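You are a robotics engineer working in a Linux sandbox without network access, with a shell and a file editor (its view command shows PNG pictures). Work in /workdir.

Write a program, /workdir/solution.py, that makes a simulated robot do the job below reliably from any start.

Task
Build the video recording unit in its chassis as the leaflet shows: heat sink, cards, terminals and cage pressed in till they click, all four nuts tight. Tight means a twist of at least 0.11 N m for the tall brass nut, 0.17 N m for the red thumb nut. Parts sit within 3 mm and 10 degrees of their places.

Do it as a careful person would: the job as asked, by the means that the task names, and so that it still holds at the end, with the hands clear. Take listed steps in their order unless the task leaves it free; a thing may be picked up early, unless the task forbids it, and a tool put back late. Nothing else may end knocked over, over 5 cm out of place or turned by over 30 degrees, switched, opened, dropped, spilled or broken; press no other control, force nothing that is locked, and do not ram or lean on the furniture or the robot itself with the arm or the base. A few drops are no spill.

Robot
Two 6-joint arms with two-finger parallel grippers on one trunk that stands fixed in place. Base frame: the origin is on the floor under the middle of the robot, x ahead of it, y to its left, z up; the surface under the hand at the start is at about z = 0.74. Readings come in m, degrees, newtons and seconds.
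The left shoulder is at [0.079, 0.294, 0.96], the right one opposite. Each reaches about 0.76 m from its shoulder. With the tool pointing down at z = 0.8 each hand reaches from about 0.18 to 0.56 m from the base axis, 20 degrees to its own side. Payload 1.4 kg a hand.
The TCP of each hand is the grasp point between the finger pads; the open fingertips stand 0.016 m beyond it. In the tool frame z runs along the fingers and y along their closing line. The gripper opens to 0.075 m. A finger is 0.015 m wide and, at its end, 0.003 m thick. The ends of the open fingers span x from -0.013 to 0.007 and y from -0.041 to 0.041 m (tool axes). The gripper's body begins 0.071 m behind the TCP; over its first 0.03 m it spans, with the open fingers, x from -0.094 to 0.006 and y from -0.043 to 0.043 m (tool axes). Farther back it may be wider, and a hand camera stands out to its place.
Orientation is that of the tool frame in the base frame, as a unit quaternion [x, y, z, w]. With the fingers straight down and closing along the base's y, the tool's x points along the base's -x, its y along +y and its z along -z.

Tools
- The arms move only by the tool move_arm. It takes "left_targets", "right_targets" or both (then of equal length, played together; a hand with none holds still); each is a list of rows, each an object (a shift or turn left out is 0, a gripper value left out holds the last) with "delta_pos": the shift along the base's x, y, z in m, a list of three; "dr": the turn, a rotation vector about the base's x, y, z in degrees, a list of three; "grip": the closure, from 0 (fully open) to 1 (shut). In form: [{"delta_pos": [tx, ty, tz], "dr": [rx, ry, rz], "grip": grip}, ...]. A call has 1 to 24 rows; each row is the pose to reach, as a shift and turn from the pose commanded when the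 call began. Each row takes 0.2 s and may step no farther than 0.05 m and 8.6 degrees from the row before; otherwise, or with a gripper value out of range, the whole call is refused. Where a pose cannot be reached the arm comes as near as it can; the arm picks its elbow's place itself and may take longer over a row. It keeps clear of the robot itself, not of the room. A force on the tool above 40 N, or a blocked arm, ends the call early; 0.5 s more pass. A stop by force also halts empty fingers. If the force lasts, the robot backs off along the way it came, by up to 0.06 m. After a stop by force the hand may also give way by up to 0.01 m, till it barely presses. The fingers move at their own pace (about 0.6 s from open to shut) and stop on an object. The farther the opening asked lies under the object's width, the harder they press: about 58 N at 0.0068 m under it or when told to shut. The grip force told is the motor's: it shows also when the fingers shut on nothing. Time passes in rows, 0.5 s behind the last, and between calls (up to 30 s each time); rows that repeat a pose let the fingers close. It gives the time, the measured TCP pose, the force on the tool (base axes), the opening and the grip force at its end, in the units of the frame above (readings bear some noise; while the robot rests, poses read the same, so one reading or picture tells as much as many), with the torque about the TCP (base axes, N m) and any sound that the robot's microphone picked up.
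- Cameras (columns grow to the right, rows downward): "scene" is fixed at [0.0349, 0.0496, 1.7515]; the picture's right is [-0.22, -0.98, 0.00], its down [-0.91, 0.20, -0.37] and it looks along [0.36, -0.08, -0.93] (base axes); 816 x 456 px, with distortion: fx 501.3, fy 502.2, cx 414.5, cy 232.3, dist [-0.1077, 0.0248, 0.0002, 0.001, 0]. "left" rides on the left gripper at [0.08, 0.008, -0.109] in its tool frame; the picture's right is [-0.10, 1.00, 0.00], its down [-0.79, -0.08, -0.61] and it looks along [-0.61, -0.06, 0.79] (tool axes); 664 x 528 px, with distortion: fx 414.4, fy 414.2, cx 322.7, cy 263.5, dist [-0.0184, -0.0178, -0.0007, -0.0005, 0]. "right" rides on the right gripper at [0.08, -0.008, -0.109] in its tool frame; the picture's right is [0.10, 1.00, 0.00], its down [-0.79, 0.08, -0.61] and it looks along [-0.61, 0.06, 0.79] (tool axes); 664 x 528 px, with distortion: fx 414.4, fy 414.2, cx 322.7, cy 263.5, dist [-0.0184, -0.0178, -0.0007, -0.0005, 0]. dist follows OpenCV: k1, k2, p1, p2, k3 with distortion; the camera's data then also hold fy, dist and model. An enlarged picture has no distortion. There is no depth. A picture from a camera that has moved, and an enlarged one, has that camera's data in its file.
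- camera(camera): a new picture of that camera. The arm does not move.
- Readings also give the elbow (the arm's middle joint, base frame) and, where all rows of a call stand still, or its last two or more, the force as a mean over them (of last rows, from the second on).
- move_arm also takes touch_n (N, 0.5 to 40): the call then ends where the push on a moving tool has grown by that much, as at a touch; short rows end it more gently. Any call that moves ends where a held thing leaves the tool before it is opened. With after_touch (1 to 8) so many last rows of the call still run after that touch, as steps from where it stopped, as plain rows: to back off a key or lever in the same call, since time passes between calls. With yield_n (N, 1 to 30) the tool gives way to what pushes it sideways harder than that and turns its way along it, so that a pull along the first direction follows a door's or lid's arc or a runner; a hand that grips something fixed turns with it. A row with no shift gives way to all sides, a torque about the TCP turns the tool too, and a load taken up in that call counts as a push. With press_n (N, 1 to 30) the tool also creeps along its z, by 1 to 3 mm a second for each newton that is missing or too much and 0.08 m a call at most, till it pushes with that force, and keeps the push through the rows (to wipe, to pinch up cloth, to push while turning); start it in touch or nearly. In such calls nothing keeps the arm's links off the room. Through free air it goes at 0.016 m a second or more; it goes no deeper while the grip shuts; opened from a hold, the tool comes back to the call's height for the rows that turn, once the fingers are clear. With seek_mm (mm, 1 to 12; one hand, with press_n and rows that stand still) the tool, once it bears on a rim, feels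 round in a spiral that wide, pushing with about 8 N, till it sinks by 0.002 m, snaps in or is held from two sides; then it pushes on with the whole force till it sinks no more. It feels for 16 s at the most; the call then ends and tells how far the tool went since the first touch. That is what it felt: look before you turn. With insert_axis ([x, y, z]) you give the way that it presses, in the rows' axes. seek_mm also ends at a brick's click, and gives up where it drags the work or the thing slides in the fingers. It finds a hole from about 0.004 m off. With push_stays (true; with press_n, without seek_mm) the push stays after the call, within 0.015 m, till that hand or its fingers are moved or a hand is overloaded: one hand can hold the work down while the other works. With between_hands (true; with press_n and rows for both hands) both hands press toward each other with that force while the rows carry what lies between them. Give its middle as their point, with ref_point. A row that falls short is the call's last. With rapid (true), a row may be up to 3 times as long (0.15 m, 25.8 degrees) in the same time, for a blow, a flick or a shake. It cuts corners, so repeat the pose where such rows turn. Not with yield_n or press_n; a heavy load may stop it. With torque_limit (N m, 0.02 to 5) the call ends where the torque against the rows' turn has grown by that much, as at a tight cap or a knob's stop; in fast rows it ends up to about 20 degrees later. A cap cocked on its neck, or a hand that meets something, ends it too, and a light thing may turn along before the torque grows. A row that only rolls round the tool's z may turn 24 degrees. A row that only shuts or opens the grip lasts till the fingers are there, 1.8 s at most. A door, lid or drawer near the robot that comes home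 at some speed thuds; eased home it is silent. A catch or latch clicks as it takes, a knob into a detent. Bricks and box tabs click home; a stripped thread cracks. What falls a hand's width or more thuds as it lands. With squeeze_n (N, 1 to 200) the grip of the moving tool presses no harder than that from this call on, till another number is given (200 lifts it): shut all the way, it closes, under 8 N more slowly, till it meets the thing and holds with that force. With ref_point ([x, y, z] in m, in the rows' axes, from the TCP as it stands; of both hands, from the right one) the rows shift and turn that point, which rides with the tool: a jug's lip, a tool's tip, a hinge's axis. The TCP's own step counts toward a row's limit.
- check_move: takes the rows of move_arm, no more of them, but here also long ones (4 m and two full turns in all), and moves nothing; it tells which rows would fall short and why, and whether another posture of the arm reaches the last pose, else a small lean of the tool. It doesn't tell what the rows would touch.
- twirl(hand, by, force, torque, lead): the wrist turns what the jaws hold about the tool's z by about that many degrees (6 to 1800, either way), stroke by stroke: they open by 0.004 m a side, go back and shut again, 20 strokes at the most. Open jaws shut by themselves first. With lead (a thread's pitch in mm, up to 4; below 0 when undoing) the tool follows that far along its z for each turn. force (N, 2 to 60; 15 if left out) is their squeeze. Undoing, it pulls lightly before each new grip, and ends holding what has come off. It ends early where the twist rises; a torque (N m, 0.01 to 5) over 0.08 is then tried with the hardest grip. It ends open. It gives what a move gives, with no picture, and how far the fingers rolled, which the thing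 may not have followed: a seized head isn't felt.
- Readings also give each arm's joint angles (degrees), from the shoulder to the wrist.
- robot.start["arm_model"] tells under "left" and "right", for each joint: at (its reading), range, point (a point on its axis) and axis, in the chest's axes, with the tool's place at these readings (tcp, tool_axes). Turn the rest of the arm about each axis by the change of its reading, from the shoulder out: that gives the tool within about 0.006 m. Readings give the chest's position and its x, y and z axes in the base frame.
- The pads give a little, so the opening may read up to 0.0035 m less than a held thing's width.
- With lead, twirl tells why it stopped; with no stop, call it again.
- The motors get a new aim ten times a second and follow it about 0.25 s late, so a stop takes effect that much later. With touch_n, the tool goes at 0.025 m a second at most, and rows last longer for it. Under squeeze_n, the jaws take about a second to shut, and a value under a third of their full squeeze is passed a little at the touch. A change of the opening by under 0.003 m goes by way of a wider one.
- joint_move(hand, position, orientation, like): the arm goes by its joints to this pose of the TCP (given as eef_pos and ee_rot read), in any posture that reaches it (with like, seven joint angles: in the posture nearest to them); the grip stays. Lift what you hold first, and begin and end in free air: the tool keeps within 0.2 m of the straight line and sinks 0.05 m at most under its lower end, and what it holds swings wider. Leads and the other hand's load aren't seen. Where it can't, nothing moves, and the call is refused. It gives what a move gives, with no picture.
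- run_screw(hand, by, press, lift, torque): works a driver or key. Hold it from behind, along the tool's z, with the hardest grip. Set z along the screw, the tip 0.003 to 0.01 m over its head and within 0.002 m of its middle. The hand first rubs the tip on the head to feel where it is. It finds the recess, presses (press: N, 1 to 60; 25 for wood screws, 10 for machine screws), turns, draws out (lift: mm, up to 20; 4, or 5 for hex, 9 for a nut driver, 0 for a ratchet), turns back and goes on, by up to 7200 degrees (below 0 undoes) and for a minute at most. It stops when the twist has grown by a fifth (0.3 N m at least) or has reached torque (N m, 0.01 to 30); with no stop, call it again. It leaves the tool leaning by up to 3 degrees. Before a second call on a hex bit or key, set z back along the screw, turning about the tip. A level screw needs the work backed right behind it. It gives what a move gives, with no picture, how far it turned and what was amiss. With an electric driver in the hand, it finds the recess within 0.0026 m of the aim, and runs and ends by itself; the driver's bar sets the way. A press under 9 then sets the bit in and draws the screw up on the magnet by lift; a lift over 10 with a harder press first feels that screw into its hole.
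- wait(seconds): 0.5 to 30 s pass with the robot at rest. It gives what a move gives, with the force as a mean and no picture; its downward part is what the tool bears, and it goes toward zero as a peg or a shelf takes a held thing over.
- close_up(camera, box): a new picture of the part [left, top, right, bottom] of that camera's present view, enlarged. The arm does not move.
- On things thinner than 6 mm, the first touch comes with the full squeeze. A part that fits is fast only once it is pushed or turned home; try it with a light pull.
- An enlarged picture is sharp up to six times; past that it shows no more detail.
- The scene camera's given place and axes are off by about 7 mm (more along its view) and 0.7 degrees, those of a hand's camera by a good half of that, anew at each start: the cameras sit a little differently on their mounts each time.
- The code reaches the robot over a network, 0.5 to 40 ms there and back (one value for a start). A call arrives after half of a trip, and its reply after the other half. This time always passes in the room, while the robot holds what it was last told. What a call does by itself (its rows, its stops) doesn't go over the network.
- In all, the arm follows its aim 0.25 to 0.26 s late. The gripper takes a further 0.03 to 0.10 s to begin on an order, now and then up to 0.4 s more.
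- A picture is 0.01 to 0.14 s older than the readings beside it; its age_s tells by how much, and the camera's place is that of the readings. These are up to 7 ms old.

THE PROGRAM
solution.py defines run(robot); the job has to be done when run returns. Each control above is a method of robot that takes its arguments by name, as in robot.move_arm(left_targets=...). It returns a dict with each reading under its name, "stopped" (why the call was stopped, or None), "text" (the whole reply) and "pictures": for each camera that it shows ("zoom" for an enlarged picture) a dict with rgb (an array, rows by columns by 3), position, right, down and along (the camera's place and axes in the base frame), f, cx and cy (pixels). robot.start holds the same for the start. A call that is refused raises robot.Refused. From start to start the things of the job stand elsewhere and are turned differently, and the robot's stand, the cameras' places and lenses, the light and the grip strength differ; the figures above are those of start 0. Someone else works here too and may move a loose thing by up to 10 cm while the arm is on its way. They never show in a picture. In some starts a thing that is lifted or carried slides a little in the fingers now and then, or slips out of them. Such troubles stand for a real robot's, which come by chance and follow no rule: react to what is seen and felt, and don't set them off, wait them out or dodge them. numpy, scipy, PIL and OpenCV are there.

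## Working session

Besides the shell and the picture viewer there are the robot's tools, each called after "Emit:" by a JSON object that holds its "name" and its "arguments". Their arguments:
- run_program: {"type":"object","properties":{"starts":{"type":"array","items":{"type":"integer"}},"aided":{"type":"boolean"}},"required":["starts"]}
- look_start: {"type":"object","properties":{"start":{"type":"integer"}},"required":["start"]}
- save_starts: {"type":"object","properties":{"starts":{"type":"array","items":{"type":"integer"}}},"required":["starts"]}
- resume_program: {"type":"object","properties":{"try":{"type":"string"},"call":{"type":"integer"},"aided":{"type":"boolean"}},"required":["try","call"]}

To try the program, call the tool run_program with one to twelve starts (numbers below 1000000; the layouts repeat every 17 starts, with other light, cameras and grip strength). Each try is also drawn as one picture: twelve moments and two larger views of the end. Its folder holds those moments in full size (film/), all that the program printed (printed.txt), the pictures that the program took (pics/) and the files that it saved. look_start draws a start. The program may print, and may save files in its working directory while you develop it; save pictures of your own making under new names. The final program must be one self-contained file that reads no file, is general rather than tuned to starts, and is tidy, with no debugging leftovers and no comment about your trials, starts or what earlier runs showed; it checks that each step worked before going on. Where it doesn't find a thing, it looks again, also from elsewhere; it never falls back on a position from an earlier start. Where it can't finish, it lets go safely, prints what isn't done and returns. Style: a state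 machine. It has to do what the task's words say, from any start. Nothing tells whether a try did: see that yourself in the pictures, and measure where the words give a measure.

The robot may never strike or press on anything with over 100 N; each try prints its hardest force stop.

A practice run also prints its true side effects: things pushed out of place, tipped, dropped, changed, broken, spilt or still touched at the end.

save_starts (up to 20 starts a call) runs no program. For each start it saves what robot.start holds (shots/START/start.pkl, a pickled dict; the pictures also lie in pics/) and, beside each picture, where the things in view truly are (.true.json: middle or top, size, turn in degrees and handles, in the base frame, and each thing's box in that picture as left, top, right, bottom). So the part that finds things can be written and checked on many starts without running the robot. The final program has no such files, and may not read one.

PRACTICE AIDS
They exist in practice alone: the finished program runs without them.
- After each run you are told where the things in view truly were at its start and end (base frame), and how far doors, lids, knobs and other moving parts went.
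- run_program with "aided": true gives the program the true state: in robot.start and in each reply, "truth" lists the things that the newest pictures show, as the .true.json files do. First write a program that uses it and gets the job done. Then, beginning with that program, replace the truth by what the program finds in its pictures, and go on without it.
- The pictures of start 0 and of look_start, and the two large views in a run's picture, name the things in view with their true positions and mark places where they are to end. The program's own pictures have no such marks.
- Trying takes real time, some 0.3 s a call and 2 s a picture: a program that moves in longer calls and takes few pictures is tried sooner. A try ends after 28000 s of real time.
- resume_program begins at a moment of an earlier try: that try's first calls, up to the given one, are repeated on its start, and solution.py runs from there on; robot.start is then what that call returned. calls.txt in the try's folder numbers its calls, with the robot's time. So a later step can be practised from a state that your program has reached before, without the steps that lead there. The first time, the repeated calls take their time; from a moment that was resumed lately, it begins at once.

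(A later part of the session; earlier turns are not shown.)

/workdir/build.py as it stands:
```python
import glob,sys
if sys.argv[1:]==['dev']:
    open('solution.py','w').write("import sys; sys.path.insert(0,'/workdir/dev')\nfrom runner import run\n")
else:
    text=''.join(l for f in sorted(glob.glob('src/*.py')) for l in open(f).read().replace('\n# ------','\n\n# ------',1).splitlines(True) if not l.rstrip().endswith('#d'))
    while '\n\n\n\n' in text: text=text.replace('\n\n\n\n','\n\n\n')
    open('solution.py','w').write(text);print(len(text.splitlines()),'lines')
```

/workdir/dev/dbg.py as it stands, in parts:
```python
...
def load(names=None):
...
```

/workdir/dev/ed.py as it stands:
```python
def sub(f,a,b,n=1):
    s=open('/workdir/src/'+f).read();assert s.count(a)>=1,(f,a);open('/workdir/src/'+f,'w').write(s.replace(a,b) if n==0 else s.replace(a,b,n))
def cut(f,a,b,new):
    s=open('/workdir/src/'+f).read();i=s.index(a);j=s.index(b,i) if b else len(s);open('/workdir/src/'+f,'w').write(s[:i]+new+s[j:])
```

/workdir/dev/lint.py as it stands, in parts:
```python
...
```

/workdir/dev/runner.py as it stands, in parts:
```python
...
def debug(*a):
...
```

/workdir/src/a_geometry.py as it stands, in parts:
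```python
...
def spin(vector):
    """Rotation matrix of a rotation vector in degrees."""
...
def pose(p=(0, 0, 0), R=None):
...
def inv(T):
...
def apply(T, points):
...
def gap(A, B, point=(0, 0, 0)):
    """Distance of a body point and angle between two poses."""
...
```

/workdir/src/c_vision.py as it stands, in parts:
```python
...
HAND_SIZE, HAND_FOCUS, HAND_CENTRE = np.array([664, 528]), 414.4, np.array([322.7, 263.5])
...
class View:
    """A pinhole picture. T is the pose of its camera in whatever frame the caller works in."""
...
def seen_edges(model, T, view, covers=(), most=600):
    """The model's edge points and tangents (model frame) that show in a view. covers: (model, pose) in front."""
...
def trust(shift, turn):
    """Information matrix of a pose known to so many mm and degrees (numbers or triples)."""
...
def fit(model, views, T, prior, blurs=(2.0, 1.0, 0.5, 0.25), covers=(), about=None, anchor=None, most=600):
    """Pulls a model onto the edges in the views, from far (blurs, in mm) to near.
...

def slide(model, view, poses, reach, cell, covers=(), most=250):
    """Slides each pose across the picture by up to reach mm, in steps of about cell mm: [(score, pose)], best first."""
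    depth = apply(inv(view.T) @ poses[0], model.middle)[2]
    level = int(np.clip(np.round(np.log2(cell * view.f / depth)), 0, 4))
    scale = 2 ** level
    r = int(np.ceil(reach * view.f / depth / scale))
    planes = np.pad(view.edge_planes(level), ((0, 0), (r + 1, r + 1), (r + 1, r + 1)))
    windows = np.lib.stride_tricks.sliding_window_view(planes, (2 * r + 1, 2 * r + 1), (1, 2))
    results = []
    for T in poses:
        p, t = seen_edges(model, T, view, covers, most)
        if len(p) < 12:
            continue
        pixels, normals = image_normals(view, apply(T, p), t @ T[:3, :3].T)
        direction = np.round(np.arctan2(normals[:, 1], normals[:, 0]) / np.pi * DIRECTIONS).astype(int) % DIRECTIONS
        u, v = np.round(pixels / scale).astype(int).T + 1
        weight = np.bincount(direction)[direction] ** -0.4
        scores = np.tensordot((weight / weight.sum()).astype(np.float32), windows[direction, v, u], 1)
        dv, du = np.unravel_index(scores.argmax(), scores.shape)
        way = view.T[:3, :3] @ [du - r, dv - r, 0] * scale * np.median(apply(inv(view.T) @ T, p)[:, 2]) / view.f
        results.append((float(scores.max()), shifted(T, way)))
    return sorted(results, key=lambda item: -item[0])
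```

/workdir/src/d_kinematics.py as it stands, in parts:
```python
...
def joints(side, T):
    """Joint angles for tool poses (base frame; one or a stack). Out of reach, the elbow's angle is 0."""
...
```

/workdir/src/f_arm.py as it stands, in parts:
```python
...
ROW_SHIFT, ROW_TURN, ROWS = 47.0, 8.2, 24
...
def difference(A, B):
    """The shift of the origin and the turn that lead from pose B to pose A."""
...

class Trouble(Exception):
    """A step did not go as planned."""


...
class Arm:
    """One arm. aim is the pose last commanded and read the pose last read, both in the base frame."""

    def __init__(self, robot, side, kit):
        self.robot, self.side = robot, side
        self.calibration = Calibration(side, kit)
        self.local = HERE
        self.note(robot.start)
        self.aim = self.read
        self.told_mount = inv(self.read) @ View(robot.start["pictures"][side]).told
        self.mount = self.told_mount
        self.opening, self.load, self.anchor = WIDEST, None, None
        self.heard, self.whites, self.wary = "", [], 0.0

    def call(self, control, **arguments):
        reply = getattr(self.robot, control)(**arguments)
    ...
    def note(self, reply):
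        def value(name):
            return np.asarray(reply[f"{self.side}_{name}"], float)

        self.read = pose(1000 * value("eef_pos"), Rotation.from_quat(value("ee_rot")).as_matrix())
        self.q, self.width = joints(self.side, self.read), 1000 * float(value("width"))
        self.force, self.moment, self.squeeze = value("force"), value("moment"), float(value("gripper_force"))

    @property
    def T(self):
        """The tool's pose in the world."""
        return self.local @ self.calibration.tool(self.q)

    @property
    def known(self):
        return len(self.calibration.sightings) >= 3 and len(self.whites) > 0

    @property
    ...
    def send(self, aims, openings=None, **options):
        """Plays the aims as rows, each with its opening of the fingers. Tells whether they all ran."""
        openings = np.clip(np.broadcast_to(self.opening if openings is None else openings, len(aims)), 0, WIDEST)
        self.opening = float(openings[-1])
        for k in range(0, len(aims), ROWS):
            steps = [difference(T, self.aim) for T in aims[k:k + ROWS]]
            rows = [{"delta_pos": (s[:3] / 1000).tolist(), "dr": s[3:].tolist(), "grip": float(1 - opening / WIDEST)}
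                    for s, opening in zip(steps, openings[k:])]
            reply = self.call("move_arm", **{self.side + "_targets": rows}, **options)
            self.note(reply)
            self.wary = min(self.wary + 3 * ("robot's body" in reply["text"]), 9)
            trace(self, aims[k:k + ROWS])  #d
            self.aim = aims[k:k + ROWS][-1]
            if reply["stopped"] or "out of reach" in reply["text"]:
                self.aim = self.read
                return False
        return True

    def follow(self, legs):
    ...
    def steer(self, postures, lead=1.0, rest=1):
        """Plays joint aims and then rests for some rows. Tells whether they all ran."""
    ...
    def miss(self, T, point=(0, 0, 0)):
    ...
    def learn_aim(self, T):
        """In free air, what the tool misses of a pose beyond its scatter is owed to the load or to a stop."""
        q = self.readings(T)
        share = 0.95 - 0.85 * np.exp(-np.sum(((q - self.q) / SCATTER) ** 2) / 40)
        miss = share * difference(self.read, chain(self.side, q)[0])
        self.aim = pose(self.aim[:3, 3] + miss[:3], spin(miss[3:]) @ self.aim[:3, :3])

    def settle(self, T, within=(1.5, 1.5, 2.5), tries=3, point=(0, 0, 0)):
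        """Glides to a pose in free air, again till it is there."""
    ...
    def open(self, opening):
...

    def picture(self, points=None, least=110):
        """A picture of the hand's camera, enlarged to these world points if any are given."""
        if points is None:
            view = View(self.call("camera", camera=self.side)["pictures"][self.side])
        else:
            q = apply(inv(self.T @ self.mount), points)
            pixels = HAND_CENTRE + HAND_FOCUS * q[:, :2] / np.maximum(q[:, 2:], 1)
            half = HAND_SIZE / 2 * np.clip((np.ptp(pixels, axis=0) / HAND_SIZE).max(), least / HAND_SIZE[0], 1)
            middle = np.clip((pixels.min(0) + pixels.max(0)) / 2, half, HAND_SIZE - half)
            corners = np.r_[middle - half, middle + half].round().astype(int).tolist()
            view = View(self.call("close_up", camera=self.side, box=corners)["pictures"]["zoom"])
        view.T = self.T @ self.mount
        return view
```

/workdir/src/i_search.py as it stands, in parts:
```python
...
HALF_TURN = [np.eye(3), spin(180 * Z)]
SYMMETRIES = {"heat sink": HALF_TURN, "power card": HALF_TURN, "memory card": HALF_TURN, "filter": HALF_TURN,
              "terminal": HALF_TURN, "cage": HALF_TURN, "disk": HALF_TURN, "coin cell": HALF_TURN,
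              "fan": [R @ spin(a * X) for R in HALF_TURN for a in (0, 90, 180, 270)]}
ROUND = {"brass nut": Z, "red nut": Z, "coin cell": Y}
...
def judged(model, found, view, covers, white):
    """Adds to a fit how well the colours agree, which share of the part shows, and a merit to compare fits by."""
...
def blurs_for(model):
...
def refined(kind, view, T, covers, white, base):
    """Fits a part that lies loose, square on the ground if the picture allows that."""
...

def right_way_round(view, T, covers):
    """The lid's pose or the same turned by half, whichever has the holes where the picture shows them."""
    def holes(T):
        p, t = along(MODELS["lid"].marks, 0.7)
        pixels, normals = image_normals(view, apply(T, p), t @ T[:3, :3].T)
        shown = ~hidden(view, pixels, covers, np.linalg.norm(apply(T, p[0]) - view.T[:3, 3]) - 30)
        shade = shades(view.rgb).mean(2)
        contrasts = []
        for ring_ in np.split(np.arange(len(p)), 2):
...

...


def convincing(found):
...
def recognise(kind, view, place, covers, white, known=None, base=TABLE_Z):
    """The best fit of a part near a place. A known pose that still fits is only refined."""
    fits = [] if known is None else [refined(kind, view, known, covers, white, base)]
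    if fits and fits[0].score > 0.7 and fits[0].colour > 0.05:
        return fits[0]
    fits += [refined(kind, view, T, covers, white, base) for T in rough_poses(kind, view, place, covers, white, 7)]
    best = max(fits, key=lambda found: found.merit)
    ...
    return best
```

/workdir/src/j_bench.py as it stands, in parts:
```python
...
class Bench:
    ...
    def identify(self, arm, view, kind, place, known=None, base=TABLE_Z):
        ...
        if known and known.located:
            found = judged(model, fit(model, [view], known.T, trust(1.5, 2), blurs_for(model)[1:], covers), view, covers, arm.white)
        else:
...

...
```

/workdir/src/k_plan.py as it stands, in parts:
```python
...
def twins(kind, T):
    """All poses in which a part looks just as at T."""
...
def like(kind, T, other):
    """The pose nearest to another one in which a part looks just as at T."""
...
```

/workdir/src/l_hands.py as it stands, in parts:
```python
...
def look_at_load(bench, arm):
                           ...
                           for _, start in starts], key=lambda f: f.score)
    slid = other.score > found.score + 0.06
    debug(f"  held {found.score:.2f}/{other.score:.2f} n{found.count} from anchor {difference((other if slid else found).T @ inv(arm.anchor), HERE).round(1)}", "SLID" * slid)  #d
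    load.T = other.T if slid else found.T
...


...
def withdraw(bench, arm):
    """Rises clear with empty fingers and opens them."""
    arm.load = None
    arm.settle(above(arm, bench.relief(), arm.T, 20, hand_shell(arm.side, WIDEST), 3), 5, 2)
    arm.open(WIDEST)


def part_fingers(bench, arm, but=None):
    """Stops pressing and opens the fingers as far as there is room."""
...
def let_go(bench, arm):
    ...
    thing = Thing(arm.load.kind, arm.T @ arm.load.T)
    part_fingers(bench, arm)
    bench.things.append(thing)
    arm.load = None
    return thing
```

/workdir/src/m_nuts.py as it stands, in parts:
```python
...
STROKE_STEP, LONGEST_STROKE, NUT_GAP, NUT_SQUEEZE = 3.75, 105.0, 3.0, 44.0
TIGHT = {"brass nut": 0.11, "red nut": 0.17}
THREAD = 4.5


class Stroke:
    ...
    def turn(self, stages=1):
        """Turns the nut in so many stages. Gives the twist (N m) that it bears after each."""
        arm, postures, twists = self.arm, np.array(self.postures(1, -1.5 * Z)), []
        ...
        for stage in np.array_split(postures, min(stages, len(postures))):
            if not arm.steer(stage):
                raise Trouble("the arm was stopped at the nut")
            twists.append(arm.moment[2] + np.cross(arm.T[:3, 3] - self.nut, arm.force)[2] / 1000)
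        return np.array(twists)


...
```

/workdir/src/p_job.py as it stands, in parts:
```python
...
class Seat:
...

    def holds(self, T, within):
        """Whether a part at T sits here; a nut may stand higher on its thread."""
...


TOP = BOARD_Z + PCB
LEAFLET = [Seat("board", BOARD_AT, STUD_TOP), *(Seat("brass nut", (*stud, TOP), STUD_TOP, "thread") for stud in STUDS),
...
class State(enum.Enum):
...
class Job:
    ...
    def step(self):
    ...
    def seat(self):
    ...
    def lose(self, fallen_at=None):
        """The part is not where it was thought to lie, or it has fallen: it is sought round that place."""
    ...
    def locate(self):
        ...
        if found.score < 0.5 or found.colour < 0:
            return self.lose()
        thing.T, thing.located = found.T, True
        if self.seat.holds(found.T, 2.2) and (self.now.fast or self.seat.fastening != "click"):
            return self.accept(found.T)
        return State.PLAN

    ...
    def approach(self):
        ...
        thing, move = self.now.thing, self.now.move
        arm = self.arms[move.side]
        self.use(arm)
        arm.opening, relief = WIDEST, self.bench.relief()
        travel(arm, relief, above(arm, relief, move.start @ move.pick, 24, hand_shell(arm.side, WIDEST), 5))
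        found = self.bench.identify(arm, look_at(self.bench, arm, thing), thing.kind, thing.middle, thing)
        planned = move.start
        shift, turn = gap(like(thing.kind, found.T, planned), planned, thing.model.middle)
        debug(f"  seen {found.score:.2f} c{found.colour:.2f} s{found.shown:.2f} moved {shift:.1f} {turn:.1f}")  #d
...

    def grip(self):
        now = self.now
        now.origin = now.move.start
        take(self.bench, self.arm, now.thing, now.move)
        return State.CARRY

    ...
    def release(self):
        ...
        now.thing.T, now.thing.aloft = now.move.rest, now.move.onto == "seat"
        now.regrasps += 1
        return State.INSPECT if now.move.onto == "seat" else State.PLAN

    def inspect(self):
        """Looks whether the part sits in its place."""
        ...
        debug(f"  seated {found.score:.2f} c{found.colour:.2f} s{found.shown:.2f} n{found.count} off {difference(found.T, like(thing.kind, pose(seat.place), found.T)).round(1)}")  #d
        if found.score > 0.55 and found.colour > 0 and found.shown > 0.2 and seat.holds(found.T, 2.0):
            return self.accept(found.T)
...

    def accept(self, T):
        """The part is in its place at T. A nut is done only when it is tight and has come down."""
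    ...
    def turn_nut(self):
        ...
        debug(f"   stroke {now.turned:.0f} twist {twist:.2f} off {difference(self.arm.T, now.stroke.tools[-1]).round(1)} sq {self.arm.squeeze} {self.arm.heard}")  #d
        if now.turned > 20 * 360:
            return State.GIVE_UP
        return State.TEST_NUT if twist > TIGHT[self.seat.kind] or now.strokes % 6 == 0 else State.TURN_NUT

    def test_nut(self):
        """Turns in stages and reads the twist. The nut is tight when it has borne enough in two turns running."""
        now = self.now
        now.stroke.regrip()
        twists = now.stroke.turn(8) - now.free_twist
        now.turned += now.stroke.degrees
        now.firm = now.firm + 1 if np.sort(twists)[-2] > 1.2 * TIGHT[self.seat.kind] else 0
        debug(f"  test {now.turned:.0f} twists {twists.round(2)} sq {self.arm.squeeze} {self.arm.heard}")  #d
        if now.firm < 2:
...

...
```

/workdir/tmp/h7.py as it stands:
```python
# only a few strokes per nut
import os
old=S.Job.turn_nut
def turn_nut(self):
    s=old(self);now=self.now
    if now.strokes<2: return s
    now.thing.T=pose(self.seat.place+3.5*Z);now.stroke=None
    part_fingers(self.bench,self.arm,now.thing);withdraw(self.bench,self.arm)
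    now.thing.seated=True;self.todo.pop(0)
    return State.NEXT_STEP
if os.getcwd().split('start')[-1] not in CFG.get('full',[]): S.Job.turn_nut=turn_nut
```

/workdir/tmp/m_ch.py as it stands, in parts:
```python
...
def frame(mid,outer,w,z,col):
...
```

```bash
cd /workdir && cat src/k_plan.py; cat dev/runner.py
```

```text
# ---------------------------------------------------------------------------------------------- choosing grasps

# Where each part may be gripped: closing axis, the box between the two faces, and what such a grip costs extra.
HANDLES = {
    "board": [(1, (-12, 6), (-30, -18), (2, 14.7), 0), (0, (-12, 6), (-30, -18), (2, 14.7), 0.5),
              (1, (-12, 12), (37.8, 46.2), (2, 8.6), 3), (0, (-42.2, -33.8), (-16, 16), (2, 8.7), 3)],
    "brass nut": [(1, (-0.5, 0.5), (-8, 8), (13.5, 21.5), 0)],
    "red nut": [(1, (-0.5, 0.5), (-12, 12), (5.5, 13.5), 0)],
    "coin cell": [(1, (-7.5, 7.5), (-1.6, 1.6), (2, 19), 0)],
    "heat sink": [(1, (-16, 16), (-16, 16), (0, 18.3), 0), (0, (-16, 16), (-16, 16), (0, 18.3), 0.7)],
    "power card": [(1, (-8, 8), (-5, 5), (10.8, 28.8), 0), (0, (-21, 21), (-1, 1), (0, 32), 0.5)],
    "memory card": [(1, (-1, 1), (-27, 27), (0, 28), 0.5), (0, (-2.2, 2.2), (-12, 12), (10, 25), 0)],
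    "terminal": [(1, (-5, 5), (-12, 12), (6, 18), 0), (0, (-5, 5), (-12, 12), (6, 18), 0)],
    "fan": [(1, (-5, 5), (-20, 20), (0, 40), 0), (0, (-5, 5), (-20, 20), (0, 40), 0.5)],
    "filter": [(1, (-1.5, 1.5), (-20, 20), (0, 56), 0.5), (0, (-1.5, 1.5), (-15, 15), (42, 56), 0)],
    "cage": [(1, (-22, 22), (-1.9, 1.9), (20, 40), 0), (1, (-20, 20), (-27, 27), (5, 22), 2)],
    "disk": [(1, (-25, 25), (-7.5, 7.5), (40, 70), 0)],
    "lid": [(0, (-14, 14), (-24, 24), (66, 83), 0)]}
# More handles, for parts that lie awkwardly.
SPARE_HANDLES = {
    "brass nut": [(2, (-4, 4), (-4, 4), (0, 22), 2)], "red nut": [(2, (-4, 4), (-4, 4), (0, 14), 2)],
    "coin cell": [(0, (-10, 10), (-1.6, 1.6), (9.5, 10.5), 2)], "heat sink": [(2, (-16, 16), (-16, 16), (0, 18.3), 1)],
    "power card": [(2, (-12, 12), (-1, 1), (0, 32), 1)], "memory card": [(2, (-1, 1), (-14, 14), (0, 28), 1)],
    "terminal": [(2, (-3, 3), (-11, 11), (0, 18), 1)], "filter": [(2, (-1.5, 1.5), (-14, 14), (0, 56), 1)],
    "disk": [(2, (-25, 25), (-7.5, 7.5), (0, 70), 2), (1, (20, 50), (-7.5, 7.5), (40, 70), 2)]}
# The axes that may point up when a part is laid down on the way, and the holders that keep it upright.
RESTS = {"board": [Z], "brass nut": [Z, X, -Z], "red nut": [Z, X, -Z], "coin cell": [Y], "heat sink": [Z, X, Y],
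         "power card": [Y], "memory card": [X], "terminal": [Z, X, Y], "fan": [Z, X], "filter": [X], "cage": [Z, Y],
         "disk": [X], "lid": [Z]}
STANDS = {"power card": ["power card"], "memory card": ["memory card"], "coin cell": ["coin cell"], "filter": ["filter"],
          "disk": ["disk a", "disk b"]}
LEAST_ROOM, REGRASP = 0.2, 6.0


class Grips:
    """Tool poses in a part's frame, with their widths and costs. Those of a group have the same orientation.
    Bold grips are more, and they make do with narrower margins."""

    def __init__(self, bold, poses, width, cost, group):
        self.poses, self.width, self.cost, self.group = map(np.array, (poses, width, cost, group))
        self.first = np.flatnonzero(np.diff(self.group, prepend=-1))
        self.bold, self.pick_gap, self.release_gap = (bold, 1.5, 0.2) if bold else (bold, 3.0, 0.8)

    def least(self, values):
        return np.minimum.reduceat(values, self.first)

    def shell(self, side, width, rough):
        return hand_shell(side, width, rough) * np.float32([1, 1, 1, 0.35 if self.bold else 1])


@functools.lru_cache(2)
def grips_of(kind, bold=False):
    """All ways to lay the finger pads on a handle; a wide patch of contact near the part's middle is cheap."""
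    rows, depths = [], (3, 4.5) * bold + (6, 8, 10, 12.5, 15, 18, 22, 27)
    for axis, *ranges, extra in HANDLES[kind] + SPARE_HANDLES.get(kind, []) * bold:
        closing, start = np.eye(3)[axis], -Z if axis < 2 else X
        face = np.array(list(itertools.product(*([np.mean(r)] if k == axis else np.linspace(*r, int(np.ptp(r)) + 1)
                                                 for k, r in enumerate(ranges)))))
        middle = face.mean(0)
        for sign, turn in itertools.product((1, -1), range(0, 360, 3 if axis < 2 else 9)):
            z = spin(turn * closing) @ start
            if z[2] > -0.4 and kind in ALWAYS_UPRIGHT or turn and kind == "coin cell" and axis == 1:
                continue
            R = np.array([np.cross(sign * closing, z), sign * closing, z]).T
            local = (face - middle) @ R
            places = np.array([(x, 0, local[:, 2].min() + depth - 16) for depth in depths for x in (-6, -3, 0, 3, 6, 10, 14)])
            x, z = (local[:, k] - places[:, k, None] for k in (0, 2))
            on = (x < FINGER_FRONT - 1.5) & (z < 14.5 + bold) & (z > -12) & (x > FINGER[0][1] + 2 - bold + 0.87 * (z - 16))
            count = np.maximum(on.sum(1), 1)
            centre = on @ face / count[:, None]
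            spread = np.sqrt(np.maximum(on @ (face ** 2).sum(1) / count - (centre ** 2).sum(1), 1e-6))
            off, rim = np.linalg.norm(np.cross(centre - middle, start), axis=1), np.abs((on * x).sum(1) / count + 2)
            cost = (2.6 / spread) ** 2 + (off / 7) ** 2 + (rim / 9) ** 2 + 0.9 * np.maximum(6 - (on * (16 - z)).max(1), 0) * bold
            group = rows[-1][3] + 1 if rows else 0
            rows += [(pose(middle + R @ p, R), np.ptp(ranges[axis]), extra + c, group) for p, c in zip(places, cost) if c < 4.5 + 4 * bold]
    return Grips(bold, *zip(*rows))


def twins(kind, T):
    """All poses in which a part looks just as at T."""
    middle = MODELS[kind].middle
    if kind not in ROUND:
        return np.array([T @ pose(middle - S @ middle, S) for S in SYMMETRIES.get(kind, HALF_TURN[:1])])
    poses = np.array([T @ turned(HERE, a * ROUND[kind], middle) for a in range(360)])
    if kind == "coin cell":
        return poses[::3]
    if abs(T[2, 2]) > 0.94:
        return poses[::10]
    level = np.abs(poses[:180, 2, 1]).argmin()
    return poses[(level + np.add.outer((0, 180), (0, -12, 12, -24, 24, -36, 36)).ravel()) % 360]


def like(kind, T, other):
    """The pose nearest to another one in which a part looks just as at T."""
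    if kind not in ROUND:
        return min(twins(kind, T), key=lambda twin: gap(twin, other)[1])
    middle, axis, now = MODELS[kind].middle, T[:3, :3] @ ROUND[kind], other[:3, :3] @ ROUND[kind]
    R = spin(swing(now, axis if axis @ now > 0 or kind != "coin cell" else -axis)) @ other[:3, :3]
    return pose(apply(T, middle) - R @ middle, R)


def slack(poses, point, tilts, lifts=(0,)):
    """The poses, also tilted about a point and raised, and what each of these departures costs."""
    turns = [0 * X] + [sign * a * axis for a in tilts for axis in (X, Y) for sign in (1, -1)]
    ways = list(itertools.product(poses, turns, lifts))
    return (np.array([shifted(turned(T, turn, point), lift * Z) for T, turn, lift in ways]),
            np.array([0.7 * np.linalg.norm(turn) + 0.6 * lift for _, turn, lift in ways]))


def posture_cost(arm, tools):
    """Joints near their limits, a leaning hand and a camera that looks along the table all cost."""
    spare = arm.reach(tools)
    lean, sight = (np.degrees(np.arccos(np.clip(-tools[..., 2, :3] @ axis, -1, 1))) for axis in (Z, arm.mount[:3, 2]))
    cost = (np.maximum(12 - spare, 0) / 6) ** 2 + (lean / 60) ** 2 + (np.maximum(sight - 55, 0) / 22) ** 2
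    return np.where((spare > LEEWAY) & (lean < 70), cost, np.inf)


def room_cost(room):
    return np.where(room > LEAST_ROOM, (np.maximum(3 - room, 0) / 1.4) ** 2, np.inf)


class Site:
    """What it costs an arm to hold a part at any of some poses, and lift above them, with each grip.
    The costs start as lower bounds."""

    def __init__(self, arm, relief, grips, poses, gap_, wanted=True, extra=0.0, lift=0.0):
        self.arm, self.relief, self.grips, self.poses, self.gap = arm, relief, grips, poses, gap_
        self.base = np.full((len(poses), len(grips.cost)), np.inf)
        for row, T, more in zip(self.base, poses, np.broadcast_to(extra, len(poses))):
            tools = T @ grips.poses[grips.first]
            slope = np.degrees(np.arcsin(np.abs(tools[:, 2, 1]).clip(0, 1)))
            rough = np.where((slope < 32) & (leeway(arm.readings(tools)) > -6) & (tools[:, 2, 2] < -0.3), (slope / 16) ** 2, np.inf)
            some = np.flatnonzero(np.isfinite(rough[grips.group]) & wanted)
            row[some] = posture_cost(arm, T @ grips.poses[some]) + rough[grips.group[some]] + more
            if lift:
                row[some] += np.clip(1 - arm.reach(shifted(T, lift * Z) @ grips.poses[some]), 0, 12)
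        self.cost, self.sure = self.base.copy(), ~np.isfinite(self.base)
        self.measure(*np.nonzero(~self.sure), True)

    def measure(self, k, i, rough=False):
        for width in np.unique(self.grips.width[i]):
            some = (self.grips.width[i] == width) & ~self.sure[k, i]
            a, b = k[some], i[some]
            room = self.relief.room(self.poses[a] @ self.grips.poses[b], self.grips.shell(self.arm.side, width + 2 * self.gap, rough))
            self.cost[a, b] = self.base[a, b] + room_cost(room)
            self.sure[a, b] = not rough


class InHand:
    """Stands for the site where a part was taken: only the grip nearest to the one that holds it is open."""

    def __init__(self, arm, grips):
        self.grips, self.poses = grips, [HERE]
        self.cost = np.full((1, len(grips.cost)), np.inf)
        self.sure = np.ones(self.cost.shape, bool)
        if arm.load:
            tools = np.array([inv(T) for T in twins(arm.load.kind, arm.load.T)])[:, None, :3]
            apart = (((tools - grips.poses[:, :3]) * (30, 30, 30, 1)) ** 2).sum((2, 3))
            self.cost[0, apart.min(0).argmin()] = 0

    def measure(self, k, i):
        pass


def cheapest(sites, extra=0.0, bound=np.inf):
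    """The cheapest grip that serves at all the sites: its cost, its number and the part's pose at each site."""
    for batch in range(20, 400, 10):
        total = sites[0].grips.cost + extra + sum(site.cost.min(0) for site in sites)
        best = np.argsort(total)[:batch]
        best = best[total[best] < bound]
        choices = [site.cost[:, best].argmin(0) for site in sites]
        sure = np.all([site.sure[k, best] for site, k in zip(sites, choices)], 0)
        if not len(best):
            break
        n = sure.argmax()
        if sure[n] and total[best[n]] < total[best[0]] + 0.3:
            return total[best[n]], best[n], [site.poses[k[n]] for site, k in zip(sites, choices)]
        for site, k in zip(sites, choices):
            site.measure(k, best)
    return np.inf, None, None


def on_ground(model, R):
    """The pose with that orientation in which the part touches z = 0 with its middle over the origin."""
    return pose(-(R @ model.middle) * (1, 1, 0) - (model.corners @ R[2]).min() * Z, R)


class Rest:
    """One way of putting a part down, and the places (frames on the ground) where there is room for it."""

    def __init__(self, kind, relief, rng, up=None, holder=None):
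        model, R = MODELS[kind], np.eye(3) if holder else spin(swing(up, Z))
        self.model, self.holder, self.T = model, holder, on_ground(model, R)
        angles = np.array([(0, 0, 0)] + [a * axis for axis in (X, Y) for a in (-6, -3, 3, 6)], float)
        angles = angles[:1] if model.radius > 45 else angles * (0.7 if holder else 1)
        self.leans = np.array([on_ground(model, spin(a) @ R) for a in angles])
        self.leans[:, :2, 3] *= not holder
        self.lean_costs = (np.linalg.norm(angles, axis=1) / (3 if holder else 5)) ** 2
        if holder:
            self.places = np.array([pose((*HOLDERS[holder][0], 0), R) for R in HALF_TURN])
            if (relief.height(self.places[:1, :3, 3]) > 1).any():
                self.places = self.places[:0]
            return
        corners = apply(self.T, model.corners)
        foot = np.array([(x, y, 0) for x, y in itertools.product(
            *(np.linspace(a, b, int((b - a) / 9) + 2) for a, b in zip(corners.min(0)[:2], corners.max(0)[:2])))])
        if kind == "lid":
            foot = foot[(np.abs(foot) == np.abs(foot).max(0))[:, :2].any(1)]
        count = int(np.interp(model.radius, (40, 70, 130), (4000, 12000, 60000)))
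        places = np.tile(HERE, (count, 1, 1))
        places[:, :3, :3] = Rotation.from_rotvec(np.outer(rng.integers(0, 24, count) * 15, Z), degrees=True).as_matrix()
        places[:, :2, 3] = rng.uniform((TABLE_FRONT + 25, -335), (90, 390), (count, 2))
        places[:, 2, 3] = ground(places[:, :3, 3])
        for points in (foot[[0, -1]], foot[::7], foot):
            points = points @ places[:, :3, :3].transpose(0, 2, 1) + places[:, None, :3, 3]
            edge = np.min([ground(points + 9 * d) for d in (X, -X, Y, -Y)], 0)
            flat = (relief.height(points, 5) < points[..., 2] + 0.5) & (edge == points[..., 2]) & (points[..., 0] > TABLE_FRONT + 15)
            places = places[flat.all(1)]
        self.places = places[:450]

    def ground_costs(self, grips):
        """For each grip: what the ground and the part itself make it cost to take the part up, and to put it down."""
        costs = []
        for T in self.leans:
            tools, cost = T @ grips.poses, np.full(len(grips.cost), np.inf)
            for width in np.unique(grips.width):
                some = (grips.width == width) & (np.abs(tools[:, 2, 1]) < 0.02) & (tools[:, 2, 2] < -0.3)
                shell = grips.shell("left", width, True)
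                cost[some] = room_cost((tools[some, 2, :3] @ shell[:, :3].T - shell[:, 3]).min(1) + tools[some, 2, 3])
            costs.append(cost)
        up, relief = np.full(len(grips.cost), np.inf), Relief([(self.model, self.T)], alone=True)
        for width, rough in itertools.product(np.unique(grips.width), (True, False)):
            some = (grips.width == width) & np.isfinite(costs[0] if rough else up)
            up[some] = room_cost(relief.room(self.T @ grips.poses[some], grips.shell("left", width + 2 * grips.pick_gap, rough)))
        return up, np.min(costs + self.lean_costs[:, None], 0)

    def place_costs(self, arm, relief, grips, useful):
        """Rough costs for each place and each useful group of grips."""
        costs = np.full((len(self.places), len(grips.first)), np.inf)
        tools = self.places[:, None] @ self.T @ grips.poses[grips.first[useful]]
        some = posture_cost(arm, tools)
        free = np.isfinite(some)
        tools = tools[free]
        tools[:, 2, 3] += 6
        some[free] += np.where(relief.room(tools, hand_shell(arm.side, 30, True)[::5]) > 0, 0, np.inf)
        costs[:, useful] = some
        return costs


class Move:
    """An arm takes a part at start, with the tool at pick, and holds it with the tool at grip (both in the part's
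    frame). It carries the part to end: its seat, a holder or the ground. Let go there, the part comes to rest."""

    def __init__(self, side, grips, number, thing, start, end, onto, rest):
        self.side, self.grip, self.width = side, grips.poses[number], grips.width[number]
        self.start, self.end, self.onto, self.rest = like(thing.kind, thing.T, start), end, onto, rest
        self.pick = inv(self.start) @ start @ self.grip


def rests_of(kind, before, relief, rng):
    """The ways to put a part down. The holder that it stood in before is none of them."""
    rests = [Rest(kind, relief, rng, up=up) for up in RESTS[kind]]
    rests += [Rest(kind, before, rng, holder=name) for name in STANDS.get(kind, ())]
    return [rest for rest in rests if len(rest.places)]


def plan(bench, arms, thing, seat, prices, rng):
    """The next move that brings a part toward its seat. prices: extra costs for each arm, a regrasp and a direct move."""
    least, move = plan_with(grips_of(thing.kind), bench, arms, thing, seat, prices, rng)
    if least > 20:
        cost, other = plan_with(grips_of(thing.kind, True), bench, arms, thing, seat, prices, rng)
        if cost + 7 < least:
            return cost + 7, other
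    return least, move


def plan_with(grips, bench, arms, thing, goal, prices, rng):
    relief, loose = bench.relief(thing), grips.bold and thing.kind[-3:] != "nut"
    starts, askew = slack(twins(thing.kind, thing.T), thing.middle, (4, 8, 12)[:3 if thing.kind == "lid" else loose] * grips.bold)
    goals, awry = slack(twins(thing.kind, pose(goal.place)), goal.place, (3,) * loose,
                        (0, min(goal.depth - 2.5, 6))[:1 + (loose and not goal.fastening)])
    pick = {side: Site(arm, bench.relief(), grips, starts, grips.pick_gap, extra=prices[side] + askew)
            if thing in bench.things else InHand(arm, grips) for side, arm in arms.items()}
    seat = {side: Site(arm, relief, grips, goals, grips.release_gap, extra=awry, lift=goal.headroom) for side, arm in arms.items()}
    least, move = np.inf, None
    for side in arms:
        cost, number, poses = cheapest([pick[side], seat[side]], prices["direct"], least)
        if cost < least:
            least, move = cost, Move(side, grips, number, thing, *poses, "seat", pose(goal.place))
    debug(f"  direct {least:.1f}; pick", [round(cheapest([s])[0], 1) for s in pick.values()], "seat", [round(cheapest([s])[0], 1) for s in seat.values()])  #d
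    step = prices["regrasp"]
    if least < step + 3:
        return least, move
    rests = rests_of(thing.kind, bench.relief(), relief, rng)
    grounds = [rest.ground_costs(grips) for rest in rests]
    tables = [{side: rest.place_costs(arm, relief, grips, np.isfinite(grips.least(down))) for side, arm in arms.items()}
              for rest, (_, down) in zip(rests, grounds)]

    def over_places(table, costs):
        return np.min([(table[side] + grips.least(grips.cost + costs[side])).min(1) for side in arms], 0)

    onward = {side: np.full(len(grips.cost), np.inf) for side in arms}
    for again in range(3):
        ahead = [over_places(table, {side: up + np.minimum(seat[side].cost.min(0), onward[side]) for side in arms})
                 for table, (up, _) in zip(tables, grounds)]
        for side in arms if again < 2 and rests else ():
            onward[side] = step + prices["delay"] + np.min([down + (table[side] + value[:, None]).min(0)[grips.group]
                                              for table, value, (_, down) in zip(tables, ahead, grounds)], 0)
    offers = sorted((total, n, j) for n, (table, value, (_, down)) in enumerate(zip(tables, ahead, grounds))
                    for j, total in enumerate(step + value + over_places(table, {s: down + pick[s].cost.min(0) for s in arms})))
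    good = 0
    for total, n, j in offers[:70]:
        if total > least - 0.5 or good >= 12:
            break
        rest, (up, down) = rests[n], grounds[n]
        place, first, then = rest.places[j], (np.inf, None), np.inf
        for side, arm in arms.items():
            site = Site(arm, relief, grips, place @ rest.leans, grips.pick_gap, np.isfinite(down + pick[side].cost.min(0)), rest.lean_costs)
            cost, number, poses = cheapest([pick[side], site], bound=min(first[0], least - step))
            if cost < first[0]:
                first = cost, Move(side, grips, number, thing, *poses, rest.holder or "ground", place @ rest.T)
        for side, arm in arms.items() if first[1] else ():
            site = Site(arm, relief, grips, (place @ rest.T)[None], grips.pick_gap, np.isfinite(up), 0.5 * (side != first[1].side))
            then = min(then, cheapest([site, seat[side]], up, then)[0])
            then = min(then, cheapest([site], up + onward[side], then)[0])
        good += np.isfinite(then)
        if first[0] + step + then < least:
            least, move = first[0] + step + then, first[1]
    return least, move
"""Runs the src modules with debugging output, state pickles and resume."""
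from dbg import *
import os,time,io,json,traceback
S=load()
from data import KIND
CFG=json.load(open('/workdir/dev/cfg.json'))
class Spy:
    def __init__(s,r): s.r=r;s.start=r.start;s.Refused=r.Refused;s.n=0;s.pics=0;s.t=r.start.get('t',0);s.truth={};s.see(r.start)
    job=None
    def kit(s,j):
        k=S.inv(j.bench.trunk)[:3,3]-(560,-13,750);return np.r_[np.round(k[:2]/50)*50,0]+(560,-12.85,750)
    def see(s,x):
        s.t=x.get('t',s.t)
        if x.get('truth'): s.last_truth=x['truth']
    def __getattr__(s,k):
        def f(**kw):
            s.n+=1;x=getattr(s.r,k)(**kw);s.see(x);s.pics+=k in('camera','close_up')
            odd=[l for l in x['text'].split('\n') if l.strip() and not l.startswith(('left_','right_','chest','t:','left joints allow','right joints allow','stops so far','heard'))]
            if k not in('camera','close_up') and odd: debug('  !!',k,odd[0][:150])
            s.last=x
            if x.get('truth') and k=='close_up' and s.job and s.job.todo and s.job.state.value in('align','lower','inspect','locate','approach','reach_nut'):
                j=s.job;T=[t for t in x['truth'] if KIND.get(t['name'])==j.todo[0].kind];f=[t for t in x['truth'] if t['name']=='dust filter']
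                for t in T[:2]: debug('     true',np.round(1000*np.array(t['centre'])-s.kit(j),1).tolist(),'yaw',t['yaw'],'tilt',t['tilt'],np.round(1000*np.array(t['foot_top_z'])-750).tolist())
            return x
        return f
SPY=None;LOG=None;NS=[0]
def debug(*a):
    print('%4d %6.1f'%(SPY.n,SPY.t),*a,file=LOG,flush=True)
def snap(name,view,items,covers=()):
    NS[0]+=1;os.makedirs('snaps',exist_ok=True)
    im=draw(S,view,items,covers);cv2.putText(im,'%d %s'%(SPY.n,name),(4,24),0,.8,(255,255,255),2)
    Image.fromarray(im).save('snaps/%04d_%03d.jpg'%(SPY.n,NS[0]%1000),quality=82)
    if CFG.get('keep'):
        v=dict(rgb=cv2.imencode('.jpg',view.rgb,[1,97])[1],f=view.f,centre=view.centre,T=view.T,name=name,items=[T for m,T in items],kinds=[next((k for k,x in S.MODELS.items() if x is m),None) for m,T in items])
        pickle.dump(v,open('snaps/%04d_%03d.pkl'%(SPY.n,NS[0]%1000),'wb'))
TRACE=[]
def trace(arm,aims): CFG.get('keep') and TRACE.append(dict(n=SPY.n,side=arm.side,aims=np.array([S.joints(arm.side,T) for T in aims]),q=arm.q,force=arm.force,moment=arm.moment,width=arm.width,told=SPY.last[arm.side+'_joint angles']))
S.debug=debug;S.snap=snap;S.trace=trace
class P(pickle.Pickler):
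    def persistent_id(s,o): return 'robot' if o is SPY else None
def dump(job,path):
    c=None
    if job.bench: c,job.bench.cache=job.bench.cache,{}
    with open(path,'wb') as f: P(f).dump(job)
    if job.bench: job.bench.cache=c
def restore(path,robot=None):
    class U(pickle.Unpickler):
        def persistent_load(s,k): return robot
    return U(open(path,'rb')).load()
def run(robot):
    global SPY,LOG
    SPY=Spy(robot);LOG=open('debug.txt','w');os.makedirs('states',exist_ok=True);S.SPY=SPY
    if SPY.t>0:
        CFG.update(CFG.get('by',{}).get(os.getcwd().split('start')[-1],{}))
        job=restore(CFG['resume'],SPY);SPY.n=int(os.path.basename(CFG['resume']).split('_')[0])
    else: job=S.Job(SPY)
    SPY.job=job
    if CFG.get('hook'): exec(open(CFG['hook']).read(),dict(S.__dict__,S=S,job=job,SPY=SPY,CFG=CFG))
    n=0
    skipped=[]
    while job.state is not S.State.DONE:
        if job.state.value in('next_step','plan','locate','reach_nut','search','recover','give_up'): dump(job,'states/%04d_%s.pkl'%(SPY.n,job.state.value))
        if CFG.get('until') and eval(CFG['until'],dict(S.__dict__,job=job,n=n,t=SPY.t)): break
        t0=time.process_time();st=job.state
        try: job.step()
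        except Exception:
            debug('CRASH',traceback.format_exc());print(traceback.format_exc()[-400:])
            job.state=S.State.DONE if st in(S.State.GIVE_UP,S.State.FINISH) or not job.bench else S.State.GIVE_UP
        n+=1
        if st is S.State.GIVE_UP and job.state is S.State.FINISH and not job.arm.load and CFG.get('go_on',1):
            job.now.thing and setattr(job.now.thing,'seated',True);skipped.append(job.todo.pop(0).kind);job.state=S.State.NEXT_STEP
        if time.process_time()-t0>6: debug('  slow',st.value,'%.1f'%(time.process_time()-t0))
    print('skipped',skipped,'left',[x.kind for x in job.todo]);debug('skipped',skipped,'left',[x.kind for x in job.todo])
    pickle.dump(TRACE,open('trace.pkl','wb'));dump(job,'end.pkl');debug('end',job.state.value,'pics',SPY.pics,'cpu %.0f'%time.process_time())
    print('calls',SPY.n,'t',SPY.t,'pics',SPY.pics)
```

```bash
cd /workdir && cat > tmp/patch26.py <<'EOF'
from ed import *
F='f_arm.py'
sub(F,'''class Trouble(Exception):''','''def displaced(T, step):
    """The pose that differs from T by that much."""
    return pose(T[:3, 3] + step[:3], spin(step[3:]) @ T[:3, :3])


class Trouble(Exception):''')
sub(F,'''    """One arm. aim is the pose last commanded and read the pose last read, both in the base frame."""''',
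'''    """One arm. aim is the pose last commanded and read the pose last read, both in the base frame.
    The aim is reckoned so that the tool comes to it with its load; sag is what the load takes."""''')
sub(F,'''        self.heard, self.whites, self.wary = "", [], 0.0
''','''        self.heard, self.whites, self.wary = "", [], 0.0
        self.sag, self.slipped = np.zeros(6), False
''')
sub(F,'''    @property
    def T(self):''','''    def steady(self):
        """Reads the pose anew till two readings agree."""
        for _ in range(3):
            before = self.read
            self.note(self.call("wait", seconds=0.5))
            if gap(before, self.read)[0] < 1.5:
                break
            debug("UNSTEADY", self.side, (self.q - joints(self.side, before)).round(1), difference(self.read, before).round(1))  #d

    @property
    def T(self):''')
sub(F,'''        self.opening = float(openings[-1])
        for k''','''        self.opening, lag = float(openings[-1]), difference(self.read, self.aim)
        for k''')
sub(F,'''            self.aim = aims[k:k + ROWS][-1]
            if reply["stopped"] or "out of reach" in reply["text"]:
                self.aim = self.read
                return False
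        return True
''','''            self.aim, self.slipped = aims[k:k + ROWS][-1], "left the tool" in reply["text"]
            if reply["stopped"] or "out of reach" in reply["text"]:
                self.steady()
                self.aim, self.sag = self.read, np.zeros(6)
                return False
        if np.linalg.norm((difference(self.read, self.aim) - lag)[:3]) > 5:
            self.steady()
        return True
''')
sub(F,'''        self.aim = pose(self.aim[:3, 3] + miss[:3], spin(miss[3:]) @ self.aim[:3, :3])
''','''        self.aim, self.sag = displaced(self.aim, miss), self.sag + miss * (self.load is not None)

    def unload(self):
        self.aim, self.sag, self.load = displaced(self.aim, -self.sag), np.zeros(6), None
''')
cut(F,'''    def picture(self, points=None''',None,'''    def frame_round(self, points, least=110):
        """The corners of the part of the camera's view that shows some world points."""
        q = apply(inv(self.T @ self.mount), points)
        pixels = HAND_CENTRE + HAND_FOCUS * q[:, :2] / np.maximum(q[:, 2:], 1)
        half = HAND_SIZE / 2 * np.clip((np.ptp(pixels, axis=0) / HAND_SIZE).max(), least / HAND_SIZE[0], 1)
        middle = np.clip((pixels.min(0) + pixels.max(0)) / 2, half, HAND_SIZE - half)
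        return np.r_[middle - half, middle + half].round().astype(int).tolist()

    def picture(self, points=None):
        """A picture of the hand's camera at rest, enlarged to these world points if any are given."""
        for _ in range(3):
            if points is None:
                view = View(self.call("camera", camera=self.side)["pictures"][self.side])
            else:
                view = View(self.call("close_up", camera=self.side, box=self.frame_round(points))["pictures"]["zoom"])
            if gap(view.told, self.read @ self.told_mount)[0] < 1.3:
                break
            debug("MOVED", self.side, difference(view.told, self.read @ self.told_mount).round(1))  #d
            self.steady()
        view.T = self.T @ self.mount
        return view
''')

F='c_vision.py'
sub(F,'''def slide(model, view''','''def evidence(model, found, view, covers):
    """How much speaks for a fit: its score, weighed by the length of the edges that it explains."""
    points = apply(found.T, seen_edges(model, found.T, view, covers, 2000)[0])
    cell = max(1.5, model.radius / 30) * view.f / np.linalg.norm(apply(found.T, model.middle) - view.T[:3, 3])
    return len(np.unique(np.round(view.pixels(points) / cell), axis=0)) * (found.score - 0.3)


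def slide(model, view''')

F='l_hands.py'
sub(F,'''    slid = other.score > found.score + 0.06
    debug(f"  held {found.score:.2f}/{other.score:.2f} n{found.count} from''','''    slid = other.score > found.score + 0.06 and evidence(model, other, view, covers) > 1.15 * evidence(model, found, view, covers)
    debug(f"  held {found.score:.2f}/{other.score:.2f} e{evidence(model, found, view, covers):.0f}/{evidence(model, other, view, covers):.0f} from''')
sub(F,'''    arm.load = None
    arm.settle(above''','''    arm.unload()
    arm.settle(above''')
sub(F,'''    part_fingers(bench, arm)
    bench.things.append(thing)
    arm.load = None
''','''    arm.unload()
    part_fingers(bench, arm)
    bench.things.append(thing)
''')

F='i_search.py'
sub(F,'''def right_way_round(''','''def confirmed(model, view, T, covers, white):
    """Fits a part closely to a pose that is already well known."""
    return judged(model, fit(model, [view], T, trust(1.5, 2), blurs_for(model)[2:], covers), view, covers, white)


def right_way_round(''')
sub(F,'''    fits = [] if known is None else [refined(kind, view, known, covers, white, base)]
    if fits and fits[0].score > 0.7 and fits[0].colour > 0.05:
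        return fits[0]
''','''    model, fits = MODELS[kind], []
    if known is not None:
        fits = [refined(kind, view, known, covers, white, base)]
        if fits[0].score > 0.7 and fits[0].colour > 0.05:
            return fits[0]
        best = max(fits[0], confirmed(model, view, known, covers, white), key=lambda found: found.score)
        if best.score > 0.6 and best.colour > 0.5 and gap(best.T, known, model.middle)[0] < 5:
            return best
''')
F='j_bench.py'
sub(F,'''judged(model, fit(model, [view], known.T, trust(1.5, 2), blurs_for(model)[1:], covers), view, covers, arm.white)''','''confirmed(model, view, known.T, covers, arm.white)''')

F='k_plan.py'
sub(F,'''    """All poses in which a part looks just as at T."""
    middle = MODELS[kind].middle
    if kind not in ROUND:
        return np.array([T @ pose(middle - S @ middle, S) for S in SYMMETRIES.get(kind, HALF_TURN[:1])])
''','''    """The poses in which a part looks just as at T. The side that is up counts as its top."""
    middle = MODELS[kind].middle
    if kind not in ROUND:
        poses = np.array([T @ pose(middle - S @ middle, S) for S in SYMMETRIES.get(kind, HALF_TURN[:1])])
        return poses[poses[:, 2, 2] > poses[:, 2, 2].max() - 0.4]
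''')
sub(F,'''np.array([inv(T) for T in twins(arm.load.kind, arm.load.T)])[:, None, :3]''','''np.array([inv(T) @ arm.T for T in twins(arm.load.kind, arm.T @ arm.load.T)])[:, None, :3]''')

F='m_nuts.py'
sub(F,'''THREAD = 4.5
''','''THREAD, FREE_TURN = 4.5, 1800
''')
sub(F,'''        arm = self.arm
        aims = [arm.aim]''','''        arm = self.arm
        if arm.slipped:
            stopped_at = arm.T
            arm.open(self.width + 2 * NUT_GAP)
            arm.learn_aim(stopped_at)
            debug("   after slip", difference(arm.T, stopped_at).round(1))  #d
        aims = [arm.aim]''')
sub(F,'''        """Turns the nut in so many stages. Gives the twist (N m) that it bears after each."""''',
'''        """Turns the nut in so many stages, or till the fingers slip. Gives the twist (N m) that it bears after each."""''')
sub(F,'''            if not arm.steer(stage):
                raise Trouble("the arm was stopped at the nut")
            twists.append(arm.moment[2] + np.cross(arm.T[:3, 3] - self.nut, arm.force)[2] / 1000)
''','''            if not arm.steer(stage) and not arm.slipped:
                raise Trouble("the arm was stopped at the nut")
            twists.append(arm.moment[2] + np.cross(arm.T[:3, 3] - self.nut, arm.force)[2] / 1000)
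            if arm.slipped:
                break
''')

F='p_job.py'
cut(F,'''    def holds(self, T, within):''','''TOP = BOARD_Z''','''    def holds(self, T, leniency=1.0):
        """Whether a part at T sits here; a nut may stand higher on its thread."""
        model, seated = MODELS[self.kind], pose(self.place)
        T = like(self.kind, T, seated)
        off = apply(T, model.middle) - apply(seated, model.middle)
        off[2] -= np.clip(off[2], 0, THREAD * (self.fastening == "thread"))
        return np.linalg.norm(off) < leniency * (2 + model.radius / 80) and gap(T, seated)[1] < 6.5 * leniency


''')
sub(F,'''        if self.seat.holds(found.T, 2.2) and (self.now.fast or self.seat.fastening != "click"):''',
'''        if self.seat.fastening != "click" and self.seat.holds(found.T, 3 if self.now.turned >= 720 else 1.15):''')
sub(F,'''            return self.lose()
        thing.T, move.start = found.T, like(thing.kind, found.T, planned)
''','''            return self.lose()
        if max(shift, turn) > 12 and not convincing(found):
            return State.LOCATE
        thing.T, move.start = found.T, like(thing.kind, found.T, planned)
''')
sub(F,'''        now.regrasps += 1
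        return State.INSPECT if''','''        now.regrasps += 1
        if now.fast:
            return self.accept(now.thing.T)
        return State.INSPECT if''')
sub(F,'''found.shown > 0.2 and seat.holds(found.T, 2.0):''','''found.shown > 0.1 and seat.holds(found.T):''')
sub(F,'''        if now.turned > 20 * 360:
            return State.GIVE_UP
        return State.TEST_NUT if twist > TIGHT[self.seat.kind] or now.strokes % 6 == 0 else State.TURN_NUT
''','''        if now.turned > 20 * 360:
            return State.GIVE_UP
        tight = TIGHT[self.seat.kind]
        due = now.turned > FREE_TURN and (twist > tight or now.strokes % 4 == 0)
        return State.TEST_NUT if due or twist > 2 * tight or self.arm.slipped else State.TURN_NUT
''')
sub(F,'''        """Turns in stages and reads the twist. The nut is tight when it has borne enough in two turns running."""
        now = self.now
''','''        """Turns in stages and reads the twist. The nut is tight when it bears enough in two turns running,
        or far more than that all through one."""
        now, tight = self.now, TIGHT[self.seat.kind]
''')
sub(F,'''        now.firm = now.firm + 1 if np.sort(twists)[-2] > 1.2 * TIGHT[self.seat.kind] else 0
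''','''        now.firm = now.firm + 1 + (np.median(twists) > 1.5 * tight) if np.quantile(twists, 0.85) > 1.2 * tight else 0
''')
EOF
PYTHONPATH=dev python tmp/patch26.py && python dev/lint.py; grep -n "def gap" -A6 src/a_geometry.py; grep -n "least=" src/*.py | head
```

```text
76:def gap(A, B, point=(0, 0, 0)):
77-    """Distance of a body point and angle between two poses."""
78-    return (float(np.linalg.norm(apply(A, point) - apply(B, point))),
79-            float(np.linalg.norm(spin_of(A[:3, :3] @ B[:3, :3].T))))
80-
81-
82-def swing(a, b):
src/f_arm.py:264:    def frame_round(self, points, least=110):
```

```bash
cd /workdir && PYTHONPATH=dev python - <<'EOF'
from ed import *
sub('p_job.py','''        now.origin = now.move.start
''','''        now.origin, now.fast, now.turned = now.move.start, False, 0
''')
EOF
python dev/lint.py; python build.py dev; echo '{"keep":0,"hook":"/workdir/tmp/h7.py","full":[]}' > dev/cfg.json; cat solution.py; df -h /workdir | tail -1
```

```text
import sys; sys.path.insert(0,'/workdir/dev')
from runner import run
/dev/vda        252G  3.8G   78G   5% /
```

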